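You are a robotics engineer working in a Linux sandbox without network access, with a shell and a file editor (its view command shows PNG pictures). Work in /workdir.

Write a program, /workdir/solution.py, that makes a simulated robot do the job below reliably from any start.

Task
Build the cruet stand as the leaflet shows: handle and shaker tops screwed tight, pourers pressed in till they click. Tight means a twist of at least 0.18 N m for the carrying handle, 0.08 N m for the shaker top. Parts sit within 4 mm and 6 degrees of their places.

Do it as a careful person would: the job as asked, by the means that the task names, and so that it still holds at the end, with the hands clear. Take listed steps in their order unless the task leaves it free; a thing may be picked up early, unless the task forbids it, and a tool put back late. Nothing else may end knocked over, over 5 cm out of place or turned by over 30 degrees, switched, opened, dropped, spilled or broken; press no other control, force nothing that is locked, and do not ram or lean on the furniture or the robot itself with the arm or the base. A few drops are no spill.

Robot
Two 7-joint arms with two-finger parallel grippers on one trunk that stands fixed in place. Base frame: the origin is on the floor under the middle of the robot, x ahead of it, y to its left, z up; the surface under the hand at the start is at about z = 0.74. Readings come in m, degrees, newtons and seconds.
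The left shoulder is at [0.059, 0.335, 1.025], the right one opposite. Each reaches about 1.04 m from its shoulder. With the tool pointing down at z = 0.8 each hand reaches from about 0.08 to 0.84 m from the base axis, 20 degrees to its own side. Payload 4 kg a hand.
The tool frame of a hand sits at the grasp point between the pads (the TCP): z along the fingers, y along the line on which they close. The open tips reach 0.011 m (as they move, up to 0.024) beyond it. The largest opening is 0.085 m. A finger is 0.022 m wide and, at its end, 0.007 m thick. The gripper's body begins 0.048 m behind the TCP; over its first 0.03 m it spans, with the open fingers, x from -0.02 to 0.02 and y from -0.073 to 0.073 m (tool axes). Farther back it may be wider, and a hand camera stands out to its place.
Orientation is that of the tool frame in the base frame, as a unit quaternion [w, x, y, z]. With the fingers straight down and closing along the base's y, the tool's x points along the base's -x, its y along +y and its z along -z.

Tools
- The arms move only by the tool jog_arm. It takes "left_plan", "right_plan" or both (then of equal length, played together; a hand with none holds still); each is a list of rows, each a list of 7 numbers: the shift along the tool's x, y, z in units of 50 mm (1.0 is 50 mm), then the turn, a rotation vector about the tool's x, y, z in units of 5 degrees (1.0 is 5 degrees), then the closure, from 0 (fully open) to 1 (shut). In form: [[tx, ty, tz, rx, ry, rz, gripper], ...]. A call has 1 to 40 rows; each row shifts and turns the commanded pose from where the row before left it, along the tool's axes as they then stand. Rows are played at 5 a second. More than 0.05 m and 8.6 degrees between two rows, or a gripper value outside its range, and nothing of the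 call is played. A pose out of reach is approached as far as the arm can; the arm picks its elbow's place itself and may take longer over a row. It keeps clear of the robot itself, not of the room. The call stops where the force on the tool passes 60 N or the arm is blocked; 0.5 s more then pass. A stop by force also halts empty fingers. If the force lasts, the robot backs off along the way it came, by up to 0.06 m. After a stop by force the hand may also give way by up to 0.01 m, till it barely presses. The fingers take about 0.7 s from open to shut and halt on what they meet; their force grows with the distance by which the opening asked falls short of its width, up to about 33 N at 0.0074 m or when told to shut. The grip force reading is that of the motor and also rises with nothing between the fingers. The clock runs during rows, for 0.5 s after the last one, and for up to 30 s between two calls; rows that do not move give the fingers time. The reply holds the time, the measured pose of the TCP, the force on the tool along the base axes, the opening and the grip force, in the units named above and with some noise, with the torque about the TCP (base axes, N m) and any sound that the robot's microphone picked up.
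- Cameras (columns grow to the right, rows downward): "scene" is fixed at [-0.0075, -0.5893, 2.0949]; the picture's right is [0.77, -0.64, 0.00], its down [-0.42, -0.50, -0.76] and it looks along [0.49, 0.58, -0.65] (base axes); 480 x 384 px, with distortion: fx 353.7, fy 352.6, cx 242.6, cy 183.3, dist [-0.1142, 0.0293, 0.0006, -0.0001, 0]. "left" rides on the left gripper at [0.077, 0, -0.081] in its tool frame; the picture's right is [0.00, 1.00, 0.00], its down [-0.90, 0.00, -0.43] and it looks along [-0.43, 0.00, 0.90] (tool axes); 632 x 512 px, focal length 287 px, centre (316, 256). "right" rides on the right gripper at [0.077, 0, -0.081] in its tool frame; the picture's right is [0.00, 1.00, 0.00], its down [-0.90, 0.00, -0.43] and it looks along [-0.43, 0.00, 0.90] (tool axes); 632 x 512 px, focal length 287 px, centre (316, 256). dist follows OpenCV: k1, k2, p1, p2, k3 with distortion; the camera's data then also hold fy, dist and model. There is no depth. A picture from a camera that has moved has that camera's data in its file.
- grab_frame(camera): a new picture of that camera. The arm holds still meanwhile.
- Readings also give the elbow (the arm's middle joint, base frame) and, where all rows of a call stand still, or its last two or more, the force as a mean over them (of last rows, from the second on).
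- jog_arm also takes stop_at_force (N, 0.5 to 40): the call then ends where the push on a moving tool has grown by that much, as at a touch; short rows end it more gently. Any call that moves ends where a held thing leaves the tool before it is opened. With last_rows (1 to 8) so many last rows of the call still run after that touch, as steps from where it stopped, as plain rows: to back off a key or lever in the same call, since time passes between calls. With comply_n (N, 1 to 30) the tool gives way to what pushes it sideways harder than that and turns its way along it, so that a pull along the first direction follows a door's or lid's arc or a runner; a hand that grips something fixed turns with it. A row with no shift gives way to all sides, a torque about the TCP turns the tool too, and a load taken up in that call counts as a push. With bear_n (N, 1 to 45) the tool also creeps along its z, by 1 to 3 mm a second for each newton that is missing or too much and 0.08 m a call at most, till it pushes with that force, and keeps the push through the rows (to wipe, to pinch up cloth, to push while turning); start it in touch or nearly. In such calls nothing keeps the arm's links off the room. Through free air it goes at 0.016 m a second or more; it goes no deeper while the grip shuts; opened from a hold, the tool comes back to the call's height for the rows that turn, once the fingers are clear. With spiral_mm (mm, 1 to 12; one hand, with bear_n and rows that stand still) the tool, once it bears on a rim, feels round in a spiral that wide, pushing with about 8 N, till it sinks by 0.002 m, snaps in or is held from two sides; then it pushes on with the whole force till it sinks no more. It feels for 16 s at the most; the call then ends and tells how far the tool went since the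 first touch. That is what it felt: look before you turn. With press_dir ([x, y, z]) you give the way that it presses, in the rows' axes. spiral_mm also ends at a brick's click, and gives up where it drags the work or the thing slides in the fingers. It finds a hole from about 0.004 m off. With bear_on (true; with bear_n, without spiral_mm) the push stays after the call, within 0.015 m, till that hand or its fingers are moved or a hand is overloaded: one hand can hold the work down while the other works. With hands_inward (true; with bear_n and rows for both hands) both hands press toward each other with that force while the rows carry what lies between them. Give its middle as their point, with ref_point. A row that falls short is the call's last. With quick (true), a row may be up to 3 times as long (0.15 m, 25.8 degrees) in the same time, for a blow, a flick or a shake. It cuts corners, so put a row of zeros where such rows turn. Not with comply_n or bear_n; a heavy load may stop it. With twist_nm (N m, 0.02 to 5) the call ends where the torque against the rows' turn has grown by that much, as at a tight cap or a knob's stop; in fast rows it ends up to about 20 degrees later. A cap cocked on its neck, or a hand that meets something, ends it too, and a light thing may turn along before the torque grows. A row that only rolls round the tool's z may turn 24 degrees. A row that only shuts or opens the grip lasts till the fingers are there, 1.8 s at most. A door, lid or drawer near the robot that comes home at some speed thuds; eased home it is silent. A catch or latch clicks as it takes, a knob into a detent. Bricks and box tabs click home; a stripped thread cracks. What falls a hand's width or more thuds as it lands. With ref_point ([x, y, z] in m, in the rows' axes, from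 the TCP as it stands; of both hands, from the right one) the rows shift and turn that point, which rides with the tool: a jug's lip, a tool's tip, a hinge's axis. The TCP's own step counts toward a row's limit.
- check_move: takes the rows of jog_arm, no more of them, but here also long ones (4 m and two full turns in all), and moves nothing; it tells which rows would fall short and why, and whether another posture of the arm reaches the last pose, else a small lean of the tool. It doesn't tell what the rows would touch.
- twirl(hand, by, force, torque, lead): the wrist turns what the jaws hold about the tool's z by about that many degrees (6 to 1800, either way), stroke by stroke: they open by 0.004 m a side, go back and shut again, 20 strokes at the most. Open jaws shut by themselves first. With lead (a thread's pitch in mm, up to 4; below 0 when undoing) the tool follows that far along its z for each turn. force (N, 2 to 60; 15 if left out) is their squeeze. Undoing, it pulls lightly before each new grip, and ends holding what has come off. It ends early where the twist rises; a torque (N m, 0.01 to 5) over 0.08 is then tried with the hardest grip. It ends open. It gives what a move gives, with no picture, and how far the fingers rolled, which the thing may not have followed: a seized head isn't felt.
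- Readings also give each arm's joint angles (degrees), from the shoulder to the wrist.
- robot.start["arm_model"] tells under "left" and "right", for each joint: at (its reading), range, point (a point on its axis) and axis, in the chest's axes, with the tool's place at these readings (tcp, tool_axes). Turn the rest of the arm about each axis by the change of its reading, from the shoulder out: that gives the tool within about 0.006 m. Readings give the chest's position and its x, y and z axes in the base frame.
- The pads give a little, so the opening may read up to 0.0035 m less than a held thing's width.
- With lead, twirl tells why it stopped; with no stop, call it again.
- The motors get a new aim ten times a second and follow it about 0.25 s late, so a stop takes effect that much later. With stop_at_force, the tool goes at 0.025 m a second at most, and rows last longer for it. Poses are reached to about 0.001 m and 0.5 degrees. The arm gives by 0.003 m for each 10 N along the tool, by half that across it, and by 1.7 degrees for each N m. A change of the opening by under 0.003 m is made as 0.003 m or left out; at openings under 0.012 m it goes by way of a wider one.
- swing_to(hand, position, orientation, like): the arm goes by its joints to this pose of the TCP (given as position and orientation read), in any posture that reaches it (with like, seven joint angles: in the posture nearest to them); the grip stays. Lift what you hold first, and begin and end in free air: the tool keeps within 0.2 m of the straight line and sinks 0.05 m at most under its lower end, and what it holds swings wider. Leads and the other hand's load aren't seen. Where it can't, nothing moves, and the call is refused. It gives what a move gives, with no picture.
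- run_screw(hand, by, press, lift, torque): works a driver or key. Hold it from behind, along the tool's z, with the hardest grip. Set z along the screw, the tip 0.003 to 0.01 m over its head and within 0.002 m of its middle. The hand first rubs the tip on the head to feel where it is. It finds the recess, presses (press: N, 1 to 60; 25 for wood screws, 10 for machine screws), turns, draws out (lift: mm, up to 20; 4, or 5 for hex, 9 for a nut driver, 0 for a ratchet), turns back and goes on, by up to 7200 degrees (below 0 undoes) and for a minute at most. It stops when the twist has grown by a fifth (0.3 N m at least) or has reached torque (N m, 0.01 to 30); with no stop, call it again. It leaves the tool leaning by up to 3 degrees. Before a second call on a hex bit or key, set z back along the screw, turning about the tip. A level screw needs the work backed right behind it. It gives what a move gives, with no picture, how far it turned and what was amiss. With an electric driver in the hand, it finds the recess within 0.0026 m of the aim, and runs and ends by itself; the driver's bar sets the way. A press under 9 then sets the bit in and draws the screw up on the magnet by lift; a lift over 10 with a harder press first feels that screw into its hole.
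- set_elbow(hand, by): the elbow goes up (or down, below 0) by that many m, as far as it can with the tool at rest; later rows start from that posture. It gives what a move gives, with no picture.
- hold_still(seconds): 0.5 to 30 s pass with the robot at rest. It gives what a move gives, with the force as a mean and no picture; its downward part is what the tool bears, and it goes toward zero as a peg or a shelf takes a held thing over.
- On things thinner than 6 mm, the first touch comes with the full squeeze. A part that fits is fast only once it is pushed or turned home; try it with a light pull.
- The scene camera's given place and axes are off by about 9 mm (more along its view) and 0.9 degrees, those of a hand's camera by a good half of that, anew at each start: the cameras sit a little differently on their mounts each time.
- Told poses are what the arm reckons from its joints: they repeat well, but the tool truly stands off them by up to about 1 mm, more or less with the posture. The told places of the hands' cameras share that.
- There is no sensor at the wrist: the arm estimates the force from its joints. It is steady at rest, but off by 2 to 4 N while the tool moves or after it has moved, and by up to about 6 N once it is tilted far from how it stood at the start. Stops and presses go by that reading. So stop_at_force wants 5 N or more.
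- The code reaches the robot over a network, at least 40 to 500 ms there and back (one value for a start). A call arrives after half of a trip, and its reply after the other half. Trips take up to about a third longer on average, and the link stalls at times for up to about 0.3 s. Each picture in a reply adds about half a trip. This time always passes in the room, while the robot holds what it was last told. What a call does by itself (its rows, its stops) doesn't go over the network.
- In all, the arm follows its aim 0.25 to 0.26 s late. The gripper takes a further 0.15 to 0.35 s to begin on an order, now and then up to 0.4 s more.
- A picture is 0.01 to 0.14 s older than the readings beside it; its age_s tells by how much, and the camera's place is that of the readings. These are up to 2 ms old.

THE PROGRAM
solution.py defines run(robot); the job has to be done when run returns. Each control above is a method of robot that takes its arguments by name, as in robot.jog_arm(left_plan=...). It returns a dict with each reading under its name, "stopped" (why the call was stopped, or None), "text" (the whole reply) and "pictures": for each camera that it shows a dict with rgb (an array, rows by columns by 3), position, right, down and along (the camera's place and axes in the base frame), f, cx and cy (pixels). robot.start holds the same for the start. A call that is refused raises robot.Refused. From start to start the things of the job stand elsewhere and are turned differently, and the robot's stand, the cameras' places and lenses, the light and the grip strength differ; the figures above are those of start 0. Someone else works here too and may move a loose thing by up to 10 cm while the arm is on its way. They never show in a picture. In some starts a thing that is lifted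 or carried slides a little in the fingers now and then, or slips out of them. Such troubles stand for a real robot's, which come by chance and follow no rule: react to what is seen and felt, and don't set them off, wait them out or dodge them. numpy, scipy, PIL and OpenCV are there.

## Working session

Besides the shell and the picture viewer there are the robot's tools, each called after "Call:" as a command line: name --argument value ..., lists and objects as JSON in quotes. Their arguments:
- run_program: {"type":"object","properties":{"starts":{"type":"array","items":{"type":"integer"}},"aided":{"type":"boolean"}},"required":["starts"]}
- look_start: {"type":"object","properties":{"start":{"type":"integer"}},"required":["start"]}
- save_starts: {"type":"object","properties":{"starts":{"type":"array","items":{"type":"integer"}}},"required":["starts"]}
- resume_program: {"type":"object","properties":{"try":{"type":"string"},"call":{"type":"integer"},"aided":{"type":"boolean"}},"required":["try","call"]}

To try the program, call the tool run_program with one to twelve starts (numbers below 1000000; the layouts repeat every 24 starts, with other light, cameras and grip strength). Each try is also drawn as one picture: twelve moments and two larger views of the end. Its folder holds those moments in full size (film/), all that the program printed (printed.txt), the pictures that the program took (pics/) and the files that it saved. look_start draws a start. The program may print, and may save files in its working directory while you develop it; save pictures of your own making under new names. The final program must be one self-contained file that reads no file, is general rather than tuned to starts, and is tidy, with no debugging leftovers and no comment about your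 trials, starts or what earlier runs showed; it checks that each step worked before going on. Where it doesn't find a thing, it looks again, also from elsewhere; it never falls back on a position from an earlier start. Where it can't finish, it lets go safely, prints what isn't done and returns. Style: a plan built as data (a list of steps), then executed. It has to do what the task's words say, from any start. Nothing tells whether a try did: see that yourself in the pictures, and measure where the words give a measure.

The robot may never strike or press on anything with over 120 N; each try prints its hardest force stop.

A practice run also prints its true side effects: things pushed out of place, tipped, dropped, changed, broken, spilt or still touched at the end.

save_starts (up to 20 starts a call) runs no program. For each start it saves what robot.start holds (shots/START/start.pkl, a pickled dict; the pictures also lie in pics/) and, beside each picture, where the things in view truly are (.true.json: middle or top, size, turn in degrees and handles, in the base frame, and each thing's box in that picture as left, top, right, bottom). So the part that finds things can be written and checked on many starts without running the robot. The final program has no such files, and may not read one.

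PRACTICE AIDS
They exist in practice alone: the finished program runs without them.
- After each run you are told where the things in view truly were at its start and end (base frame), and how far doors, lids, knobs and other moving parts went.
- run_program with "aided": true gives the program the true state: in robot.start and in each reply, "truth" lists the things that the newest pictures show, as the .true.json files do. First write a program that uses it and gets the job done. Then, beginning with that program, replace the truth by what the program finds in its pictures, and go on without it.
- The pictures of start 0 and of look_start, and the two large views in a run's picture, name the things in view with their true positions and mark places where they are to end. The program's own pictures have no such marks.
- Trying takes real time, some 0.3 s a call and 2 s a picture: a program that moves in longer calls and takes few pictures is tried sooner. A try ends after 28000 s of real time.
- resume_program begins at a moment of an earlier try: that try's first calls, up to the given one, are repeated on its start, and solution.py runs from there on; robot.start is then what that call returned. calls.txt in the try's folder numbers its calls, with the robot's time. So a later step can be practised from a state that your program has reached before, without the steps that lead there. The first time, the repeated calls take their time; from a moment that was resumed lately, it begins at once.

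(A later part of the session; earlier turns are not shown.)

```bash
cd /workdir && cat src/b_vision.py
```

```text
# ---------------------------------------------------------------- pictures

def camera_pose(picture):
    axes = np.array([picture["right"], picture["down"], picture["along"]]).T
    return Pose(np.array(picture["position"]), Rotation.from_matrix(axes).as_matrix())


def lens(picture):
    return np.array([[picture["f"], 0, picture["cx"] - 0.5], [0, picture["f"], picture["cy"] - 0.5],
                     [0, 0, 1]])


def sample(image, pixels):
    flat = np.nan_to_num(pixels.reshape(len(pixels), -1, 2)).astype(np.float32)
    found = cv2.remap(image, flat, None, cv2.INTER_LINEAR, borderMode=cv2.BORDER_REPLICATE)
    return found.reshape(pixels.shape[:-1] + image.shape[2:])


@dataclass
class Camera:
    """How a hand's camera sits off its told place, and the tint that evens out its colours."""
    mount: Pose = field(default_factory=lambda: Pose(np.zeros(3)))
    tint: tuple = (1, 1, 1)


class View:
    """A picture, less what the boxes round the fingers cover."""

    def __init__(self, picture, camera, boxes):
        self.rgb, self.told, self.lens = picture["rgb"], camera_pose(picture), lens(picture)
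        self.adopt(camera)
        self.free = np.ones(self.rgb.shape[:2], np.uint8)
        for corners in boxes:
            outline = np.clip(self.project(corners)[0], -2e4, 2e4)
            cv2.fillConvexPoly(self.free, cv2.convexHull(np.int32(outline)), 0)
        self.free = cv2.erode(self.free, np.ones((5, 5), np.uint8), borderValue=0)

    def adopt(self, camera):
        pose = self.told @ camera.mount
        self.eye, self.matrix, self.tint = pose.p, self.lens @ pose.R.T, camera.tint

    def project(self, points):
        h = (points - self.eye) @ self.matrix.T
        depth = np.maximum(h[..., 2:], 1e-3)
        return h[..., :2] / depth, depth

    def index(self, pixels):
        """Where the pixels lie in a flattened map; those outside come to lie on its rim."""
        rows, columns = self.free.shape
        u, v = np.clip(pixels[..., 0] + 0.5, 0, columns - 1), np.clip(pixels[..., 1] + 0.5, 0, rows - 1)
        return v.astype(np.int32) * columns + u.astype(np.int32)

    def shows(self, points, things=()):
        seen = self.free.ravel()[self.index(self.project(points)[0])] > 0
        for thing in things:
            seen &= ~thing.hides(points, self.eye)
        return seen

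    @cached_property
    def maps(self):
        """Flattened maps: of the edges' direction, blurred much and little, and of each paint."""
        zoom = np.clip(0.3 / (self.eye[2] - TABLE), 1, 2)
        smooth = cv2.GaussianBlur(self.rgb * np.float32(self.tint), (0, 0), 0.7 * zoom)
        tone = np.log(smooth + 25)
        du, dv = (cv2.Sobel(tone, -1, *order, scale=zoom / 8) for order in ((1, 0), (0, 1)))
        uu, vv, uv = (np.einsum("ijk,ijk->ij", a, b) for a, b in ((du, du), (dv, dv), (du, dv)))
        grain = np.dstack([vv - uu, -2 * uv]) / (uu + vv + 0.07**2)[..., None]
        grains = [np.int8(127 * cv2.GaussianBlur(grain, (0, 0), blur * zoom)).reshape(-1, 2) for blur in (2.5, 0.8)]
        red, green, blue = np.log(smooth + 8).reshape(-1, 3).T
        looks = (red + green + blue) / 3, red - green, blue - green
        paints = [np.exp(-0.5 * sum(((a - m) / s)**2 for a, m, s in zip(looks, paint.mean, paint.spread)))
                  for paint in PAINTS.values()]
        busy = cv2.GaussianBlur(np.sqrt(uu + vv), (0, 0), 2.5 * zoom).ravel()
        paints[PAINTS["chrome"].index] *= busy**2 / (busy**2 + 0.05**2)
        return grains, np.uint8(255 * np.array(paints))

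    def edges(self, points, tangents, reach):
        """For each model edge: how far across it the picture has one (pixels), how strong that is,
        and how many pixels it moves across for a shift of the point."""
        pixels, depth = self.project(points)
        slopes = (self.matrix[:2] - pixels[:, :, None] * self.matrix[2]) / depth[:, :, None]
        along = unit(np.einsum("nij,nj->ni", slopes, tangents))
        across = along[:, ::-1] * [1, -1]
        offsets = np.arange(-reach - 1.5, reach + 1.6, 0.5)
        grid = (pixels[:, None, None] + offsets[:, None, None] * across[:, None, None]
                + np.array([-1.5, 0, 1.5])[:, None] * along[:, None, None])
        tone = np.log(sample(self.rgb.astype(np.float32), grid) + 25)
        middle = tone.mean(2)
        rise = length(middle[:, 3:-1] + middle[:, 4:] - middle[:, 1:-3] - middle[:, :-4]) / 3
        rise -= 0.5 * length(tone[:, 2:-2, 2] - tone[:, 2:-2, 0]) / 3
        offsets = offsets[2:-2]
        left, peak, right = rise[:, :-2], rise[:, 1:-1], rise[:, 2:]
        merit = np.where((peak >= left) & (peak > right), peak / (abs(peak) + 0.08), 0)
        best = np.argmax(merit * np.exp(-0.5 * (offsets[1:-1] / reach)**2), 1)
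        left, peak, right, merit = (a[np.arange(len(best)), best] for a in (left, peak, right, merit))
        shift = offsets[1:-1][best] + 0.25 * (right - left) / np.maximum(2 * peak - left - right, 1e-6) * (merit > 0)
        return shift, np.maximum(merit, 0), np.einsum("ni,nij->nj", across, slopes)


def calibrate(views):
    """Finds the camera's mount from the marks on the table that its pictures share, and its tint
    from the table's wood."""
    table = np.array(list(product(steps(0.22, 0.8, 0.01), steps(-0.6, 0.6, 0.01), [TABLE])))
    sift, marks, colours = cv2.SIFT_create(1200, contrastThreshold=0.01, enable_precise_upscale=True), [], []
    for view in views:
        pixels = view.project(table[view.shows(table)])[0]
        colours.append(sample(view.rgb, pixels[None])[0])
        mask = cv2.fillConvexPoly(0 * view.free, cv2.convexHull(np.int32(pixels)), 1) * view.free
        keys, looks = sift.detectAndCompute(cv2.cvtColor(view.rgb, cv2.COLOR_RGB2GRAY), mask)
        if len(keys) > 1:
            marks.append((view.told, np.array([(*key.pt, 1) for key in keys]) @ np.linalg.inv(view.lens).T, looks))
    pairs = [(a[0], a[1][best.queryIdx], b[0], b[1][best.trainIdx]) for a, b in combinations(marks, 2)
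             for best, second in cv2.BFMatcher().knnMatch(a[2], b[2], 2) if best.distance < 0.75 * second.distance]
    if len(pairs) < 50:
        raise Trouble("a camera shows too little of the table")
    told, rays = stack([pose for pair in pairs for pose in pair[::2]]), np.vstack([pair[1::2] for pair in pairs])

    def mount(x):
        return Pose(x[:3], Rotation.from_rotvec(x[3:]).as_matrix())

    def misses(x):
        cameras = told @ mount(x)
        out = (cameras.R @ rays[..., None])[..., 0]
        hits = cameras.p + out * (TABLE - cameras.p[:, 2:]) / out[:, 2:]
        return (hits[::2] - hits[1::2])[:, :2] / MM

    x = np.zeros(6)
    for limit in (50, 15, 5, 2.5):
        good = length(misses(x)) < limit
        x = least_squares(lambda x: misses(x)[good].ravel(), x, loss="cauchy", f_scale=limit / 5, x_scale=0.01).x
    colours = np.vstack(colours) + 1.0
    warmth = colours[:, 0] / colours[:, 2]
    wood = colours[(warmth >= np.percentile(warmth, 55)) & (warmth <= np.percentile(warmth, 85))]
    return Camera(mount(x), np.array([186, 146, 101]) / np.median(wood, 0))


def visible_outline(thing, view, others):
    points, tangents = thing.shape.outline(thing.pose.inverse() @ view.eye)
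    points, tangents = thing.pose @ points, tangents @ thing.pose.R.T
    near = [other for other in others if other is not thing and length(np.cross(
        other.middle - thing.middle, unit(view.eye - thing.middle))) < other.shape.reach + thing.shape.reach]
    seen = view.shows(points, near)
    return points[seen], tangents[seen]


def refine(thing, views, others, leeway, axes, anchor):
    """Fits the thing's outline to the views. leeway is how far it may lie from the anchor: mm along
    and degrees about the axes. Returns the fitted thing and how much of it is confirmed."""
    stiffness = np.kron(np.eye(2), axes) / np.r_[np.array(leeway[:3]) * MM, np.radians(leeway[3:])]
    stiffness = stiffness @ stiffness.T
    moved = np.r_[thing.middle - anchor.middle, Rotation.from_matrix(thing.pose.R @ anchor.pose.R.T).as_rotvec()]
    thing, confirmed = Thing(thing.kind, thing.pose), 0
    for reach in (5, 3, 2, 2):
        found, middle = [], thing.middle
        for view in views:
            points, tangents = visible_outline(thing, view, others)
            if len(points) > 8:
                shift, merit, slope = view.edges(points, tangents, reach)
                found.append(np.c_[shift, merit, slope, np.cross(points - middle, slope)])
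        if not found:
            return thing, 0
        found = np.vstack(found)
        shift, merit, slope, step = found[:, 0], found[:, 1], found[:, 2:], np.zeros(6)
        for spread in (1, 0.6, 0.4, 0.3):
            weight = merit**2 / (1 + ((shift - slope @ step) / (spread * reach))**2)**2 / 4
            step = np.linalg.solve(slope.T * weight @ slope + stiffness,
                                   slope.T @ (weight * shift) - stiffness @ moved)
        moved += step
        thing.pose = thing.pose.turned(step[3:], middle).shifted(step[:3])
        confirmed = np.mean(merit * np.exp(-0.5 * (shift - slope @ step)**2))
    return thing, confirmed


# ---------------------------------------------------------------- finding things

NEAR_CORNER = 0.28, -0.7


@dataclass
class Cue:
    """A blob that gives a thing away: its paint, its radius, its station on the thing's axis, its
    height above the floor (all mm), the tilt of that axis, and the mark that such a find needs."""
    paint: str
    radius: float
    station: float
    above: float
    tilt: float = 0
    pass_mark: float = 0.9


CUES = {
    "red board": [Cue("red", 70, 18, 18)],
    "white board": [Cue("white", 90, 10, 10)],
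    "leaflet": [Cue("white", 130, 0, 132, 60)],
    "rail": [Cue("walnut", 60, 8, above, 0, 1.15) for above in (20, 8, 52)],
    "stand": [Cue("walnut", 60, 16, 16)],
    "oil cruet": [Cue("green", 22, 75, 75, 0, 0.8), Cue("green", 22, 35, 25, 90, 0.95)],
    "vinegar cruet": [Cue("brown", 22, 75, 75, 0, 0.8), Cue("brown", 22, 35, 25, 90, 0.95)],
    "pot": [Cue("blue", 14, 42, 42), Cue("blue", 14, 27, 14, 90, 1)],
    "pepper shaker": [Cue("black", 16, 56, 56), Cue("black", 17, 30, 18, 90)],
    "salt shaker": [Cue("black", 9, 66, 66, 0, 0.65), Cue("white", 17, 30, 18, 90, 1.1)],
    "handle": [Cue("walnut", 15, 114, 114), Cue("walnut", 15, 114, 15, 90), Cue("chrome", 12, 9, 13, 90)],
    "top": [Cue("chrome", 14, 15, 15, 0, 0.75), Cue("chrome", 14, 2, 15, 180, 1), Cue("chrome", 14, 8, 15, 90, 1.2)],
    "pourer": [Cue("chrome", 10, 24, 12, 0, 0.8), Cue("chrome", 10, 24, 24, 0, 0.95),
               Cue("black", 6, 6, 10.5, 90), Cue("chrome", 10, 18, 10.5, 90)],
}


@cache
def templates(kind):
    """Samples of the outline, of the faces and from beside them, for each angle of view."""
    shape, table = SHAPES[kind], []
    for slant in steps(0, 180, 6) if isinstance(shape, Lathe) else [0]:
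        eye = shape.middle + turn(Y, slant) @ UP * (0.3 if slant else 30)
        groups = np.hstack(shape.outline(eye)), *shape.faces(eye)
        table.append([rows[np.int32(steps(0, len(rows), len(rows) / count + 1e-9))]
                      for rows, count in zip(groups, (40, 20, 12))])
    return [np.float32(group) for group in zip(*table)]


def sight(kind, points, views, others):
    """For each view, how much it counts for things of this kind at these points."""
    ranges = np.array([length(points - view.eye) for view in views])
    if isinstance(SHAPES[kind], Slab):
        return (ranges < 0.55) / ranges**2
    weights = np.array([view.shows(points, others) for view in views]) * (ranges < 0.65) / ranges**2
    return weights * (weights >= np.sort(weights, 0)[-min(7, len(views))])


def agreement(kind, feet, axes, views, weights, sharp):
    """How well each of many poses agrees with the views: in its edges, in the paint of its faces,
    and in that paint not going on beside it."""
    shape, (outline, faces, beside) = SHAPES[kind], templates(kind)
    groups = np.repeat(np.eye(3, dtype=np.float32), [t.shape[1] for t in (outline, faces, beside)], 0)
    total, counts = np.zeros((len(feet), 3)), np.tile(3 * groups.sum(0), (len(feet), 1))
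    for view, weight in zip(views, weights):
        seen = np.flatnonzero(weight)
        if not len(seen):
            continue
        R, row = axes[seen], np.zeros(len(seen), int)
        if isinstance(shape, Lathe):
            ray = view.eye - feet[seen] - R @ shape.middle
            R, row = frame(R[..., 2], ray), np.minimum(angle(R[..., 2], ray) // 6, 29).astype(int)
        to_image = np.float32(view.matrix @ R).transpose(0, 2, 1)
        points = np.concatenate([outline[..., :3], faces[..., :3], beside[..., :3]], 1)[row] @ to_image
        points += np.float32((feet[seen] - view.eye) @ view.matrix.T)[:, None]
        pixels = points[..., :2] / np.maximum(points[..., 2:], 1e-3)
        index, count, (grains, paints) = view.index(pixels), outline.shape[1], view.maps
        tangents = outline[row, :, 3:] @ to_image
        u, v = np.moveaxis(tangents[..., :2] - pixels[:, :count] * tangents[..., 2:], -1, 0)
        grain = grains[sharp][index[:, :count]]
        edges = (grain[..., 0] * (u * u - v * v) + grain[..., 1] * (2 * u * v)) / (u * u + v * v + 1e-9)
        colours = paints[np.int32(np.c_[faces[..., 3], beside[..., 3]])[row], index[:, count:]]
        free = view.free.ravel()[index] * np.float32(weight[seen, None])
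        total[seen] += (np.c_[edges / 127, colours / np.float32(255)] * free) @ groups
        counts[seen] += free @ groups
    return total / counts


def floor_under(points, things):
    height = np.full(points.shape[:-1], TABLE)
    for thing in things:
        if thing.kind in ("red board", "white board", "stand", "rail"):
            local = (points[..., :2] - thing.pose.p[:2]) @ thing.pose.R[:2, :2]
            above = (abs(local) < thing.shape.half + 3 * MM).all(-1)
            height = np.where(above, np.maximum(height, thing.middle[2]), height)
    return height


def blobs(cue, area, views, others, peaks, cells):
    """Places in the area (low and high corner) that look like the cue: so many that stand out most
    from what is round them, and so many of the most alike."""
    cell = np.clip(cue.radius / 3, 3, 20) * MM
    grid = np.stack(np.meshgrid(*[steps(low, high, cell) for low, high in zip(*np.maximum(area, NEAR_CORNER))]), -1)
    grid = np.dstack([grid, floor_under(grid, others) + cue.above * MM])
    total, weights = np.zeros(grid.shape[:2]), np.full(grid.shape[:2], 4.0)
    for view in views:
        pixels, depth = view.project(grid)
        index = view.index(pixels)
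        weight = view.free.ravel()[index] / depth[..., 0]**2
        total += weight * view.maps[1][PAINTS[cue.paint].index][index]
        weights += weight
    near, wide = (cv2.GaussianBlur(total / weights, (0, 0), k * cue.radius * MM / cell) for k in (0.5, 1.4))
    contrast, found = near - wide, []
    for merit, count in ((contrast * (contrast == cv2.dilate(contrast, np.ones((3, 3)))), peaks),
                         (near - 0.3 * wide, cells)):
        spots = grid.reshape(-1, 3)[np.argsort(-merit.ravel())[:4 * count]]
        for thing in others:
            spots = spots[thing.distance(spots) > 0.3 * min(cue.radius, 15) * MM]
        found.append(spots[:count])
    return np.vstack(found)


def leeway_of(thing):
    if thing.kind == "leaflet":
        return 20, 20, 0.5, 0.2, 0.2, 5
    return (8, 8, 0.4, 0.05, 0.05, 5) if abs(thing.pose.z[2]) > 0.999 else (8, 8, 4, 5, 5, 8)


def climb(kind, cue, spots, axes, weights, views, others):
    """Shifts and turns poses stepwise about the cue's spot to where they agree best with the views,
    dropping the poorer ones on the way. Returns the best few that differ."""
    flat, lying = isinstance(SHAPES[kind], Slab), cue.tilt == 90
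    moves, stride = np.eye(5)[[0, 1] + [2, 3] * lying + [4] * (flat or lying)], (16 if flat else 5) * MM
    for share in (0, 1, 1, 0.6, 0.6, 0.4, 0.4, 0.25) + flat * (0.12, 0.12):
        tried = np.vstack([np.zeros(5), moves, -moves])[:None if share else 1] * share
        spots = (spots[:, None] + stride * tried[:, :3] @ frame(UP, axes[..., 0]).transpose(0, 2, 1)).reshape(-1, 3)
        axes = (turn(UP, 8 * tried[:, 4]) @ axes[:, None] @ turn(X, 8 * tried[:, 3])).reshape(-1, 3, 3)
        if not lying:
            spots[:, 2] = floor_under(spots, others) + cue.above * MM
        feet, sharp = spots - axes[..., 2] * cue.station * MM, int(0 < stride * share < 2.5 * MM)
        marks = agreement(kind, feet, axes, views, np.repeat(weights, len(tried), 1), sharp)
        merit = (marks @ [2 - 0.8 * sharp, 0.5, -0.3]).reshape(-1, len(tried))
        chosen = (np.arange(len(merit)) * len(tried) + merit.argmax(1))[np.argsort(-merit.max(1))]
        bins = np.round(np.c_[spots[chosen, :2] / stride, 4 * axes[chosen, :2, 0]])
        unlike = np.sort(np.unique(bins, axis=0, return_index=True)[1])
        chosen = chosen[unlike[:max(20, int(0.75 * len(merit))) if share else 150]]
        spots, feet, axes, weights = spots[chosen], feet[chosen], axes[chosen], weights[:, chosen // len(tried)]
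    found, merit = [], merit.ravel()[chosen]
    for i in np.flatnonzero(merit >= merit[0] - 0.3):
        if all(length(feet[i] - thing.pose.p) > 6 * MM for thing in found):
            found.append(Thing(kind, Pose(feet[i], axes[i])))
    return found


def shake_up(thing, views, others):
    """Tries a lying thing end for end, and slid along and tipped."""
    cue = Cue("", 0, thing.shape.height / 2 / MM, 0, 90)
    level = frame(thing.pose.z, np.cross(UP, thing.pose.z))
    variants = [(thing.middle + slide * thing.pose.z + lift * UP, level @ turn(X, tip) @ turn(Y, flip))
                for slide in steps(-15 * MM, 15 * MM, 6 * MM) for lift in (0, 6 * MM)
                for tip in (-14, 0, 14) for flip in (0, 180)]
    spots, axes = map(np.array, zip(*variants))
    weights = np.repeat(sight(thing.kind, thing.middle[None], views, others), len(spots), 1)
    return climb(thing.kind, cue, spots, axes, weights, views, others)[:2]


def candidates(kind, cue, area, views, others):
    flat, lying = isinstance(SHAPES[kind], Slab), cue.tilt == 90
    yaws = steps(*{"leaflet": (-120, -60), "red board": (-90, 90)}.get(kind, (0, 360)), 12 if flat or lying else 360)
    seeds = blobs(cue, area, views, others, 0 if flat else 50, 0 if lying else 4000 // len(yaws))
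    if not len(seeds):
        return []
    axes = np.tile(turn(UP, yaws) @ turn(X, cue.tilt), (len(seeds), 1, 1))
    weights = np.repeat(sight(kind, seeds, views, others), len(yaws), 1)
    found = climb(kind, cue, np.repeat(seeds, len(yaws), 0), axes, weights, views, others)
    if lying:
        apart = [a for i, a in enumerate(found) if all(length(a.middle - b.middle) > 0.03 for b in found[:i])]
        found = [variant for thing in apart[:4] for variant in shake_up(thing, views, others)]
    return found[:8]


def mark_of(thing, views, others, confirmed):
    """How well the views bear the thing out; a true find makes about 1.2."""
    weights = sight(thing.kind, thing.middle[None], views, others)
    edges, paint, beside = agreement(thing.kind, thing.pose.p[None], thing.pose.R[None], views, weights, 1)[0]
    return confirmed + 1.2 * edges + 0.5 * paint - 0.3 * beside - 2 * max(0, 0.3 - paint)


def best_views(thing, views, others):
    return [view for view, weight in zip(views, sight(thing.kind, thing.middle[None], views, others)) if weight]


def judge(thing, views, others, leeway=None, axes=np.eye(3), anchor=None):
    """Fits the thing to the views that show it best; returns its mark and the fitted thing."""
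    others = [other for other in others if other is not thing]
    views = best_views(thing, views, others)
    if not views:
        return 0, thing
    thing, confirmed = refine(thing, views, others, leeway or leeway_of(thing), axes, anchor or thing)
    return mark_of(thing, views, others, confirmed), thing


def jiggle(thing, views, leeway, axes=np.eye(3)):
    """The thing where it agrees best with the views, among poses scattered within the leeway."""
    spread, best = np.r_[np.array(leeway[:3]) * MM, np.radians(leeway[3:])], np.zeros((1, 6))
    weights = np.full((len(views), len(SCATTER) + 1), 20.0)
    for share in (1, 0.5, 0.25, 0.12):
        moves = np.vstack([best[0], np.resize(best, SCATTER.shape) + share * spread * SCATTER])
        R = Rotation.from_rotvec(moves[:, 3:] @ axes.T).as_matrix() @ thing.pose.R
        feet = thing.middle + moves[:, :3] @ axes.T - R @ thing.shape.middle
        merit = agreement(thing.kind, feet, R, views, weights, int(share < 0.3)) @ [1.6, 0.5, -0.3]
        order = np.argsort(0.05 * length(moves / spread) - merit)
        best = moves[order[:10]]
    return Thing(thing.kind, Pose(feet[order[0]], R[order[0]]))


def refit(thing, views, others, leeway, axes=np.eye(3)):
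    """The best fit from the thing's pose, or from one round it that does clearly better."""
    kept, moved = (judge(trial, views, others, leeway, axes, thing)
                   for trial in (thing, jiggle(thing, views, leeway, axes)))
    return moved if moved[0] > kept[0] + 0.05 else kept


def at_rest(thing, others):
    """A lying thing, lowered and tipped till it bears on what is under it."""
    stations = steps(0, thing.shape.height, 2 * MM)
    radii = thing.shape.radius(stations)
    balance = np.average(stations, weights=radii**2)
    level, centre = unit(thing.pose.z * [1, 1, 0]), thing.pose @ (balance * UP)
    tips = np.arcsin(thing.pose.z[2]) + np.radians(steps(-8, 8, 0.4))[:, None]
    along = (stations - balance) * np.cos(tips) + radii * np.sin(tips)
    below = radii * np.cos(tips) - (stations - balance) * np.sin(tips)
    heights = (floor_under(centre + along[..., None] * level, others) + below).max(1)
    axis = level * np.cos(tips[heights.argmin()]) + UP * np.sin(tips[heights.argmin()])
    return Thing(thing.kind, Pose(np.r_[centre[:2], heights.min()] - balance * axis, frame(axis, thing.pose.R[:, 0])))


def right_way_round(thing, views, others):
    """A lying thing, or the same end for end: the edges in which the two differ count most."""
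    fits = [judge(Thing(thing.kind, pose), views, others)
            for pose in (thing.pose, thing.pose @ Pose(2 * thing.shape.belly, turn(X, 180)))]
    views, marks = best_views(thing, views, others), []
    for (mark, fit), (_, rival) in zip(fits, fits[::-1]):
        merits = [np.zeros(10)]
        for view in views:
            points, tangents = visible_outline(fit, view, others)
            if (own := rival.distance(points) > 3 * MM).any():
                shift, merit, _ = view.edges(points[own], tangents[own], 2)
                merits.append(merit * np.exp(-0.5 * shift**2))
        marks.append(mark + 1.5 * np.concatenate(merits).mean())
    return fits[np.argmax(marks)][1]


def find(kind, area, views, others, lenience=0):
    """The best find of this kind in the area, or None."""
    finds = []
    for cue in CUES[kind]:
        for candidate in candidates(kind, cue, area, views, others):
            mark, thing = judge(candidate, views, others)
            if all(other.distance(thing.middle) > 0 or isinstance(other.shape, Slab) for other in others):
                finds.append((mark - cue.pass_mark, thing))
    margin, thing = max(finds, key=lambda found: found[0], default=(-1, None))
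    if margin < -lenience:
        return None
    return right_way_round(thing, views, others) if thing.lies else thing
```

```bash
cd /workdir && cat dev/log.py dev/resume.py dev/build.sh dev/show.sh dev/test_top.py dev/h6.py; ls; ls runs* 2>/dev/null | head -40
```

```text
# ======== practice-only logging
import pickle, time, traceback
np.set_printoptions(precision=1, suppress=True, linewidth=220)
_N = {'cruet stand':'stand','holed rail':'rail','green oil cruet':'oil cruet','brown vinegar cruet':'vinegar cruet','white salt shaker':'salt shaker','black pepper shaker':'pepper shaker','blue toothpick pot':'pot','carrying handle':'handle','pourer':'pourer','shaker top':'top','red drying board':'red board','white cruet board':'white board'}
_S = dict(t=0, truth=[], n=0, job=None, views=[], dump=[])
_KNOWN = ('stopped','text','time_s','truth','pictures','chest position','chest axes')
def _short(t): return '' if not t else 'TOUCH' if 'changed by as much as was asked' in t else t[-130:]
_F = open('log.txt', 'w')
def _say(*a): print(f"{_S['t']:4.0f} #{_S['n']}", *a, file=_F, flush=True)
def _err(th):
    c = th.pose @ (np.array([0,0,{'stand':.034,'rail':.004,'red board':.016,'white board':.005}.get(th.kind, th.shape.height/2)]))
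    T = [t for t in _S['truth'] if _N.get(t['name']) == th.kind]
    if not T: return 'unseen'
    t = min(T, key=lambda t: length(c - t['centre']))
    extra = f" dyaw {(twist(X, th.pose.R[:,0], UP)-t['yaw']+180)%360-180:.1f}" if th.kind in('stand','rail') else ''
    return f"err {(c - t['centre'])*1e3} tilt {angle(th.pose.z, UP):.0f}/{t['tilt']}{extra}"
class _Robot:
    def __init__(s, r): s.r, s.start, s.Refused = r, r.start, r.Refused
    def __getattr__(s, name):
        def call(**k):
            try: o = getattr(s.r, name)(**k); _S['n'] += 1
            except s.Refused as e: _say('REFUSED', name, str(e)[:200]); raise
            _S['t'] = o.get('time_s', _S['t'])
            if name == 'grab_frame': _S['truth'] = o.get('truth', [])
            side = k.get('hand') or ('left' if 'left_plan' in k else 'right')
            opts = {a: b for a, b in k.items() if not a.endswith('_plan') and a not in ('hand','camera','position','orientation','like','press_dir')}
            extra = {a[-40:]: (b if not isinstance(b,str) else b[:110]) for a, b in o.items() if a not in _KNOWN and not a.startswith(('left_','right_','stopped in','stops so far')) and 'joints allow' not in a}
            if name in ('jog_arm','twirl','hold_still') and (opts and opts != {'stop_at_force': 8} or o['stopped'] or extra):
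                _say('   ', name, side[0], opts, np.array(o[side+'_position'])*1e3, 'F', np.array(o.get(side+'_mean force', o[side+'_force'])), 'Tz', o[side+'_wrist_torque'][2], 'w', round(o[side+'_grip_width']*1e3,1), _short(o['stopped']), extra or '')
            return o
        return call
def _wrap(cls, name, before=None, after=None):
    f = getattr(cls, name)
    def g(*a, **k):
        if before: before(*a, **k)
        r = f(*a, **k)
        if after: after(r, *a, **k)
        return r
    setattr(cls, name, g)
_judge = judge; _marks = []
def judge(*a, **k):
    r = _judge(*a, **k); _marks.append(round(float(r[0]), 2)); return r
def _look(r, arm): r.call = _S['n']; r.info = dict(call=_S['n'], side=arm.side, tool=(arm.pose.p, arm.pose.R), width=arm.width, mount=(arm.camera.mount.p, arm.camera.mount.R), tint=arm.camera.tint, told=(r.told.p, r.told.R), lens=r.lens, truth=_S['truth'])
_wrap(Arm, 'look', after=_look)
def _dump(tag, job, thing, views, **k):
    _S['dump'].append(dict(tag=tag, i=job.room.things.index(thing), things=[(t.kind, t.pose.p, t.pose.R) for t in job.room.things], views=[v.info for v in views], **k))
def _pre(job, thing, views): _marks.clear(); _S['was'] = thing.pose; _dump('confirm', job, thing, views)
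_wrap(Job, 'confirm', _pre, lambda r, job, thing, views: _say('  confirm', thing.kind, [v.call for v in views], r, _marks, 'moved', (thing.pose.p-_S['was'].p)*1e3, _err(thing)))
def _pre2(job, arm, view): _marks.clear(); _S['was'] = arm.held.pose; _S['e'] = _err(arm.held); _dump('hand', job, arm.held, [view])
_wrap(Job, 'see_in_hand', _pre2, lambda r, job, arm, view: _say('  in hand', arm.held.kind, view.call, _marks, 'was', _S['e'], 'now', _err(arm.held)))
def _way(way, job, thing, mk):
    t = way.start @ way.grip.hold
    _say(' way', thing.kind, way.arm.side, f'w{way.grip.width*1e3:.0f}/{way.grip.opening*1e3:.0f} a{way.grip.lean} lean {angle(t.z,-UP):.0f} cost {way.cost:.1f}', '->', way.goal and (way.goal.seat or ('U' if way.end.z[2] > .9 else 'L')), way.end and way.end.p*1e3)
_wrap(Job, 'home_in', after=_way)
_wrap(Job, 'search', lambda job, kind, others, near=None, lenience=0: _say('  SEARCH', kind, near is not None and near*1e3), lambda r, *a, **k: _say('  found', r.middle*1e3, r.pose.z))
def _stock(job): _say('stock', ' '.join(f"{t.kind[:3]}{t.middle[0]*1e3:.0f},{t.middle[1]*1e3:.0f}{'L' if t.lies else ''}" for t in job.room.things[3:]))
def _pre3(job, thing, seat, views): _marks.clear(); _dump('sits', job, thing, views)
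_wrap(Job, 'sits', _pre3, lambda r, job, thing, seat, views: _say('  sits', thing.kind, [v.call for v in views], r, _marks, _err(thing)))
_wrap(Job, 'aim', after=lambda r, job, way: _say('  aim', r.p*1e3))
def _drift(job, arm, pose, stopped):
    j, m = np.array(arm.reply[arm.side+'_joint angles']), arm.joints(arm.pose)
    if abs(j[2]) > 35 or arm.pose.gap(pose)[0] > .005: _say('  JOINTS', j.round(), m.round(), arm.pose.p*1e3, np.round(arm.pose.gap(pose), 3))
_wrap(Job, 'check_arrival', _drift)
_init = Trouble.__init__
def _trouble(s, *a): _say('TROUBLE', *a); Exception.__init__(s, *a)
Trouble.__init__ = _trouble
def _step(action):
    def g(job, *a):
        if a == ('stand',): _stock(job)
        _S['dump'].append(dict(tag='step', call=_S['n'], step=(action.__name__, *a), i=0, views=[dict(call=-1)], things=[(t.kind, t.pose.p, t.pose.R) for t in job.room.things], placed={k: job.room.things.index(t) for k, t in job.placed.items()}, sides=job.room.sides, arms=[(b.camera.mount.p, b.camera.mount.R, b.camera.tint, b.closure) for b in job.arms]))
        _say('STEP', action.__name__, *a, 'cpu', round(time.process_time())); return action(job, *a)
    g.__name__, g.__doc__ = action.__name__, action.__doc__
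    return g
PLAN = [(_step(s[0]), *s[1:]) for s in PLAN]
_run = run
def run(robot):
    try: _run(_Robot(robot))
    except Exception: traceback.print_exc(file=_F); print('CRASH')
    _say('END cpu', round(time.process_time()))
    pickle.dump(_S['dump'], open('dump.pkl', 'wb'))
"""usage: resume.py run start call [extra file] : builds solution.py that goes on from the step that began at that call"""
import sys, pickle, glob, numpy as np
run, st, call = sys.argv[1], sys.argv[2], int(sys.argv[3])
D = pickle.load(open(f'/workdir/runs/{run}_start{st}/dump.pkl', 'rb'))
E = [e for e in D if e['tag'] == 'step' and e['call'] == call]
if E: e = E[-1]
else:
    e = dict([e for e in D if e['views'][-1]['call'] == call][-1]); cams = {}
    for d in D:
        for v in d['views']:
            if 'side' in v: cams[v['side']] = (*v['mount'], v['tint'], 0.5)
    e.update(arms=[cams['left'], cams['right']], sides=(-.7, .5), step=('screw_top', 'salt top'))
    near = lambda k, x: min([i for i, t in enumerate(e['things']) if t[0] == k], key=lambda i: np.linalg.norm(e['things'][i][1][:2] - x))
    c = e['things'][near('stand', [0, 0])][1][:2]
    e['placed'] = {k: near(k, c) for k in ('stand', 'rail', 'handle', 'oil cruet', 'vinegar cruet', 'salt shaker', 'pepper shaker')}
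    for k, kind, h in (('oil pourer', 'pourer', 'oil cruet'), ('vinegar pourer', 'pourer', 'vinegar cruet'), ('salt top', 'top', 'salt shaker')): e['placed'][k] = near(kind, e['things'][e['placed'][h]][1][:2])
L = lambda a: np.asarray(a).tolist()
code = f'''
_E = {dict(things=[(k, L(p), L(R)) for k, p, R in e['things']], placed=e['placed'], sides=L(e['sides']), arms=[[L(x) for x in a] for a in e['arms']], step=e['step'])!r}
_S['n'] = {call}
_jinit = Job.__init__
def _resumed(job, robot):
    robot.start.update(robot.hold_still(seconds=0.5))
    robot.start['arm_model'] = dict(left=dict(point=[0, [0.0588, 0.3352, 0]]), right=dict(point=[0, [0.0576, -0.3348, 0]]))
    _jinit(job, robot)
    job.room.things = [Thing(k, Pose(np.array(p), np.array(R))) for k, p, R in _E['things']]; job.room.sides = _E['sides']
    job.placed.update({{k: job.room.things[i] for k, i in _E['placed'].items()}})
    for arm, (p, R, tint, closure) in zip(job.arms, _E['arms']): arm.camera, arm.closure = Camera(Pose(np.array(p), np.array(R)), tint), closure
Job.__init__ = _resumed
PLAN = PLAN[[(s[0].__name__, *s[1:]) for s in PLAN].index(_E['step']):]
'''
src = ''.join(open(f).read() for f in sorted(glob.glob('/workdir/src/[a-z]_*.py')))
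open('/workdir/solution.py', 'w').write(src + open('/workdir/dev/log.py').read() + code + (open(sys.argv[4]).read() if len(sys.argv) > 4 else ''))
print('resume at', call, e['step'])
#!/bin/bash
# usage: build.sh [extra dev file]
cd /workdir; cat src/[a-z]_*.py $1 > solution.py; python3 -c "import ast;ast.parse(open('solution.py').read())" && wc -l solution.py
#!/bin/bash
d=/workdir/runs/$1_start$2
f=$d/log.txt; [ -f $f ] || f=$d/printed.txt
grep -v '^ *\.$' $f | grep -v '^  File\|^    [a-z~^]\|^      *[~^]' | sed -e "s/jog_arm //; s/{'stop_at_force': \([0-9]*\)}/f\1/; s/  */ /g; s/\[ /[/g; s/ \]/]/g" | cut -c1-${W:-200}

np.set_printoptions(precision=1, suppress=True, linewidth=220)
def run(robot):
    arm = Arm.__new__(Arm); arm.robot, arm.side, arm.sign, arm.held, arm.closure = robot, 'left', 1, None, 1-40/85
    arm.note(robot.hold_still(seconds=0.5)); F=open('log.txt','w')
    def truth():
        T = {t['name']:t for t in robot.grab_frame(camera='left')['truth'] if t['centre'][0] < .5}
        return T['shaker top'], T['white salt shaker']
    tool = arm.pose.shifted(0.0015*UP); done = 0; a0,b0 = truth(); rel=0
    plan = [(12,.15),(12,.2)]*4+[(12,None)]*3+[(12,t) for t in (.15,.2,.25,.3)*4]+[(8,None)]*2+[(15,t) for t in (.2,.25,.3,.35)*3]+[(18,None)]*2
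    for i,(f,tw) in enumerate(plan):
        if i: tool = Pose(np.r_[np.array(b0['centre'][:2])+off, tool.p[2]], tool.R)
        else: off = tool.p[:2]-b0['centre'][:2]
        arm.settle(tool.shifted(-min(5, 2.5*done/360)*MM*UP))
        arm.shut(); arm.stay(3, bear_n=f); a = arm.pose; t0 = arm.reply['left_wrist_torque'][2]
        st = arm.move(arm.pose.spun(80), bear_n=f, **({'twist_nm':tw} if tw else {}))
        went = twist(a.R[:,0], arm.pose.R[:,0], a.z); a1,b1 = truth()
        da,db = [(u['yaw']-v['yaw']+180)%360-180 for u,v in((a0,a1),(b0,b1))]; a0,b0=a1,b1; rel+=da-db; done=rel
        print(i, f'F{f} tw {tw} went {went:.0f} top {da:.0f} shaker {db:.0f} rel {rel:.0f} z {a.p[2]*1e3:.1f} {(arm.pose.p[2]-a.p[2])*1e3:.1f} dTz {arm.reply["left_wrist_torque"][2]-t0:.2f}', np.array(arm.reply['left_force']), 'STOP' if st else '', a1['foot_top_z'], a1['tilt'], arm.reply.get('heard',''), file=F, flush=True)
        arm.open(0.04)
        arm.move(tool.shifted(0.002*UP))
from l1 import *
import copy
def carried(view, by):
    v = copy.copy(view); v.eye = by @ view.eye; v.matrix = view.matrix @ by.R.T; return v
def fits(thing, views, axes):
    roll = 2 if isinstance(thing.shape, Slab) else 0.3
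    m, f = judge(thing, views, [], (0.6, 0.3, 0.6, 0.3, 0.6, roll), axes)
    s = jiggle(thing, views, (4, 0.3, 6, 0.3, 4, roll), axes)
    m2, s = judge(s, views, [], (6, 0.3, 8, 0.3, 4, roll), axes, thing)
    return m, f, m2, s
if __name__=='__main__':
  for run,st in RUNS:
    d,D=load(run,st)
    for e,n in zip(D,D[1:]):
        if e['tag']=='hand' and n['tag']=='confirm' and n['views'][-1]['call']==e['views'][-1]['call']:
            k=e['things'][e['i']][0]
            if k not in sys.argv[1:]: continue
            things,th,_=unpack(d,e); v0,v1=[view_of(d,i) for i in n['views']]
            if angle(th.pose.z,UP)>3 and th.kind!='rail': continue
            both=[carried(v0,v1.tool@v0.tool.inverse()),v1]; out=[]
            for views in([v1],both):
                m,f,m2,s=fits(th,views,v1.tool.R); out.append(f"{m:.2f} {m2-m:+.2f} {(s.pose.p-th.pose.p)@v1.tool.R*1e3} {angle(s.pose.z,th.pose.z):.0f}")
            for dx,dz in((3,0),(0,-4)):
                b=Thing(th.kind,th.pose.shifted(v1.tool.R@np.array([dx,0,dz])*MM))
                m,f,m2,s=fits(b,both,v1.tool.R); out.append(f"{m2-m:+.2f} {(s.pose.p-th.pose.p)@v1.tool.R*1e3} {angle(s.pose.z,th.pose.z):.0f}")
            print(run,st,v1.call,k[:6],err(th,v1.truth)[0],' | '.join(out))
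dev
pics
runs
shots
solution.py
src
start0
summ.py
summ2.py
v
003_start1
004_start16
005_start16
006_start23
007_start23
008_start23
009_start23
010_start23
011_start23
012_start23
013_start23
014_start1
014_start4
014_start5
014_start6
015_start0
015_start1
015_start10
015_start11
015_start2
015_start3
015_start4
015_start5
015_start6
015_start7
015_start8
015_start9
016_start12
016_start13
016_start14
016_start15
016_start16
016_start17
016_start18
016_start19
016_start20
016_start21
016_start22
016_start23
017_start7
```

```bash
cd /workdir && ls runs | tail -22; W=230 dev/show.sh 019 7 | grep -n -i "twirl\|heard\|STEP\|TROUBLE" | head -70; cat runs/022*/log.txt | cut -c1-170
```

```text
016_start16
016_start17
016_start18
016_start19
016_start20
016_start21
016_start22
016_start23
017_start7
018_start22
018_start23
018_start5
018_start7
019_start1
019_start10
019_start22
019_start23
019_start5
019_start7
020_start0
021_start7
022_start7
1: 0.0 #0 STEP survey table cpu 1
3: 72.3 #43 STEP draw_near stand cpu 30
11: 144.7 #78 STEP set_in rail cpu 33
21: 187.2 #110 STEP set_in handle cpu 34
30: 222.4 #140 STEP screw_handle handle cpu 36
33: 298.7 #152 twirl l {'by': 1800, 'force': 30, 'torque': 0.28, 'lead': 1.25} [381.2 -76.8 921.2] F [0.4 0.1 1.6] Tz -0.38 w 44.5 {'fingers rolled': 810.0, 'strokes': 6}
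34: 365.2 #153 twirl l {'by': 1800, 'force': 30, 'torque': 0.28, 'lead': 1.25} [381.3 -76.8 918.9] F [0.4 0.8 -0.3] Tz -0.21 w 44.8 the twist at the wrist rose to the torque asked for {'fingers rolled': 630.0, 'strokes': 6}
35: 368.2 #155 STEP set_in oil cruet cpu 37
44: 409.9 #187 STEP set_in vinegar cruet cpu 38
65: 526.3 #267 STEP set_in oil pourer cpu 42
74: 565.5 #296 STEP press_pourer oil pourer cpu 43
77: 588.7 #310 l f40 [431.7 -80.1 905.7] F [0.1 0.2 -0.4] Tz -0.27 w 18.7 TOUCH {'heard': 'snap'}
78: 592.4 #313 STEP set_in vinegar pourer cpu 43
87: 630.7 #343 STEP press_pourer vinegar pourer cpu 44
90: 651.5 #357 l f40 [333.1 -78.2 907.1] F [0.5 0.3 5.5] Tz -0.24 w 7.2 TOUCH {'heard': 'snap'}
91: 655.4 #360 STEP set_in salt shaker cpu 45
97: 736.9 #401 TROUBLE the salt shaker is never where it was seen
99: 739.8 #402 STEP set_in salt shaker cpu 48
105: 823.8 #442 TROUBLE the salt shaker is never where it was seen
107: 826.0 #443 STEP set_in salt shaker cpu 52
123: 921.5 #510 STEP set_in pepper shaker cpu 55
132: 968.0 #542 STEP set_in salt top cpu 56
141:1005.6 #573 STEP screw_top salt top cpu 58
146:salt top: row 1 steps farther than a row can; nothing moved
147:1035.4 #593 STEP screw_top salt top cpu 58
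154:salt top: row 1 steps farther than a row can; nothing moved
155:1067.1 #617 STEP screw_top salt top cpu 59
162:salt top: row 1 steps farther than a row can; nothing moved
163:1098.5 #641 STEP screw_top salt top cpu 59
182:salt top: row 1 steps farther than a row can; nothing moved
183:1186.3 #700 STEP screw_top salt top cpu 59
188:salt top: row 1 steps farther than a row can; nothing moved
0 F12 tw 0.15 went 5 top 4 shaker -5 rel 9 z 847.6 0.0 dTz -0.02 [-0.9  1.1  1.4] STOP [0.819, 0.837] 1 
1 F12 tw 0.2 went 20 top 21 shaker -3 rel 33 z 846.8 -0.3 dTz 0.04 [-0.4  1.   0.5] STOP [0.819, 0.836] 0 
2 F12 tw 0.15 went 5 top 5 shaker -3 rel 41 z 846.6 0.0 dTz 0.08 [0.4 1.2 1.4] STOP [0.819, 0.836] 1 
3 F12 tw 0.2 went 45 top 45 shaker 1 rel 85 z 845.6 0.1 dTz 0.03 [-0.7  0.4  1.3] STOP [0.819, 0.836] 1 
4 F12 tw 0.15 went 20 top 21 shaker -1 rel 107 z 847.4 0.0 dTz -0.15 [0.3 1.5 0.6] STOP [0.818, 0.836] 1 
5 F12 tw 0.2 went 80 top 81 shaker 3 rel 185 z 845.9 -0.8 dTz -0.11 [-1.2  2.7 13.6]  [0.818, 0.835] 1 
6 F12 tw 0.15 went 18 top 18 shaker 0 rel 203 z 845.7 0.1 dTz 0.14 [-0.9 -0.8  1.2] STOP [0.818, 0.835] 1 
7 F12 tw 0.2 went 80 top 78 shaker 1 rel 280 z 845.6 -1.0 dTz -0.25 [-2.2  2.5 11.2]  [0.817, 0.834] 1 
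8 F12 tw None went 80 top 82 shaker 2 rel 360 z 845.1 -0.8 dTz -0.03 [-4.6  2.8 12.2]  [0.816, 0.834] 1 
9 F12 tw None went 80 top 80 shaker 1 rel 439 z 843.7 -0.9 dTz -0.17 [-4.8  2.  12. ]  [0.816, 0.833] 1 
10 F12 tw None went 80 top 79 shaker -1 rel 519 z 843.7 -0.7 dTz -0.24 [-4.   4.6 13.3]  [0.815, 0.833] 1 
11 F12 tw 0.15 went 3 top 3 shaker -4 rel 526 z 843.2 -0.1 dTz 0.11 [0.4 1.9 1.2] STOP [0.815, 0.833] 1 
12 F12 tw 0.2 went 80 top 81 shaker 3 rel 604 z 843.1 -0.7 dTz -0.09 [-3.7  1.1 10.6]  [0.815, 0.832] 1 
13 F12 tw 0.25 went 80 top 80 shaker 1 rel 683 z 842.7 -0.4 dTz 0.14 [-5.4  2.7 11.7]  [0.814, 0.832] 1 
14 F12 tw 0.3 went 80 top 71 shaker 34 rel 720 z 842.0 -1.7 dTz 0.11 [-4.2  4.6 12.7]  [0.814, 0.831] 1 
15 F12 tw 0.15 went 7 top 7 shaker 7 rel 720 z 841.5 0.1 dTz 0.04 [0.8 1.  0.7] STOP [0.814, 0.831] 0 
16 F12 tw 0.2 went 11 top 11 shaker 12 rel 719 z 842.3 0.0 dTz 0.01 [ 0.2 -0.3  0.3] STOP [0.814, 0.831] 0 
17 F12 tw 0.25 went 80 top 72 shaker 71 rel 720 z 842.8 -1.8 dTz -0.13 [-5.5  0.9 10.9]  [0.814, 0.831] 0 
18 F12 tw 0.3 went 79 top 78 shaker 78 rel 720 z 842.8 -0.7 dTz 0.19 [-5.1  3.4 12.9]  [0.814, 0.831] 1 
19 F12 tw 0.15 went 3 top -2 shaker -1 rel 719 z 841.9 -0.8 dTz 0.00 [0.6 1.7 0. ] STOP [0.814, 0.831] 0 
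20 F12 tw 0.2 went 20 top 16 shaker 15 rel 720 z 842.3 -0.5 dTz -0.01 [1.4 0.3 0.8] STOP [0.814, 0.831] 0 
21 F12 tw 0.25 went 80 top 80 shaker 80 rel 720 z 841.6 -0.6 dTz -0.08 [-3.9  2.3 10.5]  [0.814, 0.831] 0 
22 F12 tw 0.3 went 80 top 69 shaker 69 rel 720 z 842.7 -1.9 dTz 0.15 [-3.9  2.5 12. ]  [0.814, 0.831] 1 
23 F12 tw 0.15 went 3 top 3 shaker 3 rel 720 z 842.8 0.1 dTz 0.30 [0.4 0.2 0.2] STOP [0.814, 0.831] 0 
24 F12 tw 0.2 went 18 top 18 shaker 18 rel 720 z 841.9 0.0 dTz -0.14 [-0.6  2.1  0.2] STOP [0.814, 0.831] 0 
25 F12 tw 0.25 went 80 top 69 shaker 69 rel 720 z 841.8 -1.5 dTz 0.07 [-4.2  2.6 11.1]  [0.814, 0.831] 1 
26 F12 tw 0.3 went 80 top 80 shaker 80 rel 720 z 841.2 -0.2 dTz 0.16 [-3.8  1.3 10.8]  [0.814, 0.831] 0 
27 F8 tw None went 80 top 79 shaker 79 rel 720 z 842.7 -0.4 dTz 0.00 [-4.3  1.1  7.5]  [0.814, 0.832] 1 
28 F8 tw None went 80 top 80 shaker 80 rel 720 z 842.2 -0.1 dTz -0.17 [-1.   0.2  7.4]  [0.814, 0.831] 0 
29 F15 tw 0.2 went 4 top 4 shaker 4 rel 720 z 842.0 -0.4 dTz 0.11 [-0.1  0.7  0.2] STOP [0.814, 0.832] 1 
30 F15 tw 0.25 went 80 top 76 shaker 76 rel 720 z 842.4 -2.1 dTz -0.05 [-0.7 -0.5  0.8] STOP [0.814, 0.831] 0 
31 F15 tw 0.3 went 79 top 69 shaker 69 rel 720 z 842.3 -2.8 dTz 0.19 [-4.7  2.4 13.3]  [0.814, 0.831] 0 
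32 F15 tw 0.35 went 80 top 77 shaker 77 rel 720 z 842.6 -1.4 dTz 0.12 [-4.6  4.5 15.3]  [0.814, 0.831] 0 
33 F15 tw 0.2 went 7 top 3 shaker 3 rel 720 z 841.4 -1.1 dTz 0.15 [-0.7  1.6  1.2] STOP [0.814, 0.831] 0 
34 F15 tw 0.25 went 80 top 72 shaker 72 rel 720 z 842.5 -2.0 dTz 0.03 [-3.1  4.1 15.6]  [0.814, 0.831] 0 
35 F15 tw 0.3 went 12 top 10 shaker 10 rel 720 z 841.5 -0.8 dTz -0.12 [-0.7  1.6 -0.1] STOP [0.814, 0.831] 0 
36 F15 tw 0.35 went 79 top 79 shaker 79 rel 720 z 842.0 -0.7 dTz 0.21 [-3.2  2.9 14.8]  [0.814, 0.831] 0 
```

```bash
cd /workdir && ls runs/019_start7 runs/019_start7/film | head -40; for s in 1 5 7 10 22 23; do echo == $s; W=200 dev/show.sh 019 $s | grep -A8 "STEP screw_handle" | grep "twirl\|confirm"; W=200 dev/show.sh 019 $s | grep -A22 "STEP set_in oil cruet" | grep -m1 "confirm rail"; done; sed -n 150,156p runs/019_start7/calls.txt | cut -c1-400
```

```text
runs/019_start7:
calls.txt
dump.pkl
film
film.png
pics
printed.txt
solution.py

runs/019_start7/film:
00_0s.png
01_34s.png
02_72s.png
03_125s.png
04_157s.png
05_221s.png
06_385s.png
07_533s.png
08_660s.png
09_816s.png
10_1116s.png
11_1214s.png
== 1
== 5
== 7
 228.3 #145 confirm handle [143, 145] True [1.43, 1.42] moved [1.2 0. 0.] err [0.3 -1. 0.3] tilt 0/0
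 298.7 #152 twirl l {'by': 1800, 'force': 30, 'torque': 0.28, 'lead': 1.25} [381.2 -76.8 921.2] F [0.4 0.1 1.6] Tz -0.38 w 44.5 {'fingers rolled': 810.0, 'strokes': 6}
 365.2 #153 twirl l {'by': 1800, 'force': 30, 'torque': 0.28, 'lead': 1.25} [381.3 -76.8 918.9] F [0.4 0.8 -0.3] Tz -0.21 w 44.8 the twist at the wrist rose to the torque asked for {'fingers rolled': 
 379.4 #163 confirm oil cruet [161, 163] True [1.42, 1.42] moved [-0.6 1.1 -0.] err [-0.6 -0.4 -0.6] tilt 0/0
 395.8 #177 confirm rail [175, 177] True [1.38, 1.38] moved [1.3 0.5 -0.1] err [0.6 -0.6 -0.3] tilt 0/0 dyaw -0.2
== 10
== 22
 358.0 #254 confirm handle [252, 254] True [1.19, 1.2] moved [1.5 0.4 0.] err [1.5 -1.3 0.3] tilt 0/0
 427.9 #261 twirl l {'by': 1800, 'force': 30, 'torque': 0.28, 'lead': 1.25} [423. -26.9 919.9] F [-0.6 -0.4 2.7] Tz -0.14 w 44.4 {'fingers rolled': 800.0, 'strokes': 5}
 495.2 #262 twirl l {'by': 1800, 'force': 30, 'torque': 0.28, 'lead': 1.25} [422.1 -26.5 916.9] F [-0.8 0.4 0.9] Tz -0.12 w 44.4 the twist at the wrist rose to the torque asked for {'fingers rolled': 
 512.5 #273 confirm oil cruet [271, 273] True [1.49, 1.5, 1.49, 0.93, 1.48] moved [-0. 0.6 3.6] err [1.3 0.7 1.3] tilt 96/92
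 603.8 #339 confirm rail [337, 339] True [1.36, 1.37] moved [-0.2 0.4 -0.1] err [0.7 -1.2 -0.3] tilt 0/0 dyaw 0.2
== 23
 228.1 #143 confirm handle [141, 143] True [1.41, 1.4] moved [1.2 -0. 0.] err [2.3 -0.2 0.5] tilt 0/0
 300.2 #150 twirl l {'by': 1800, 'force': 30, 'torque': 0.28, 'lead': 1.25} [421.5 -25.9 919.8] F [-1. -1. -0.5] Tz -0.05 w 44.5 {'fingers rolled': 800.0, 'strokes': 5}
 367.5 #151 twirl l {'by': 1800, 'force': 30, 'torque': 0.28, 'lead': 1.25} [421.7 -25.4 917.9] F [-0.2 -1.4 0.4] Tz -0.06 w 44.5 the twist at the wrist rose to the torque asked for {'fingers rolled':
 385.7 #162 confirm oil cruet [160, 162] True [1.47, 1.47, 1.47, 0.95] moved [-1. 0. 0.4] err [1.3 -0.7 -2.8] tilt 95/92
 389.9 #167 confirm oil cruet [165, 167] True [1.44, 1.44, 1.44, 1.33] moved [0.4 -1.1 3.8] err [1.7 -1.1 1.3] tilt 95/92
 489.6 #234 confirm rail [232, 234] True [0.34, 1.03] moved [3.8 -0.2 0.] err [1.8 -0.4 -0.] tilt 0/0 dyaw -0.2
150 234.7 s jog_arm
151 235.5 s jog_arm
152 298.7 s twirl
153 365.2 s twirl
154 366.4 s jog_arm
155 368.2 s jog_arm
156 370.0 s jog_arm
```

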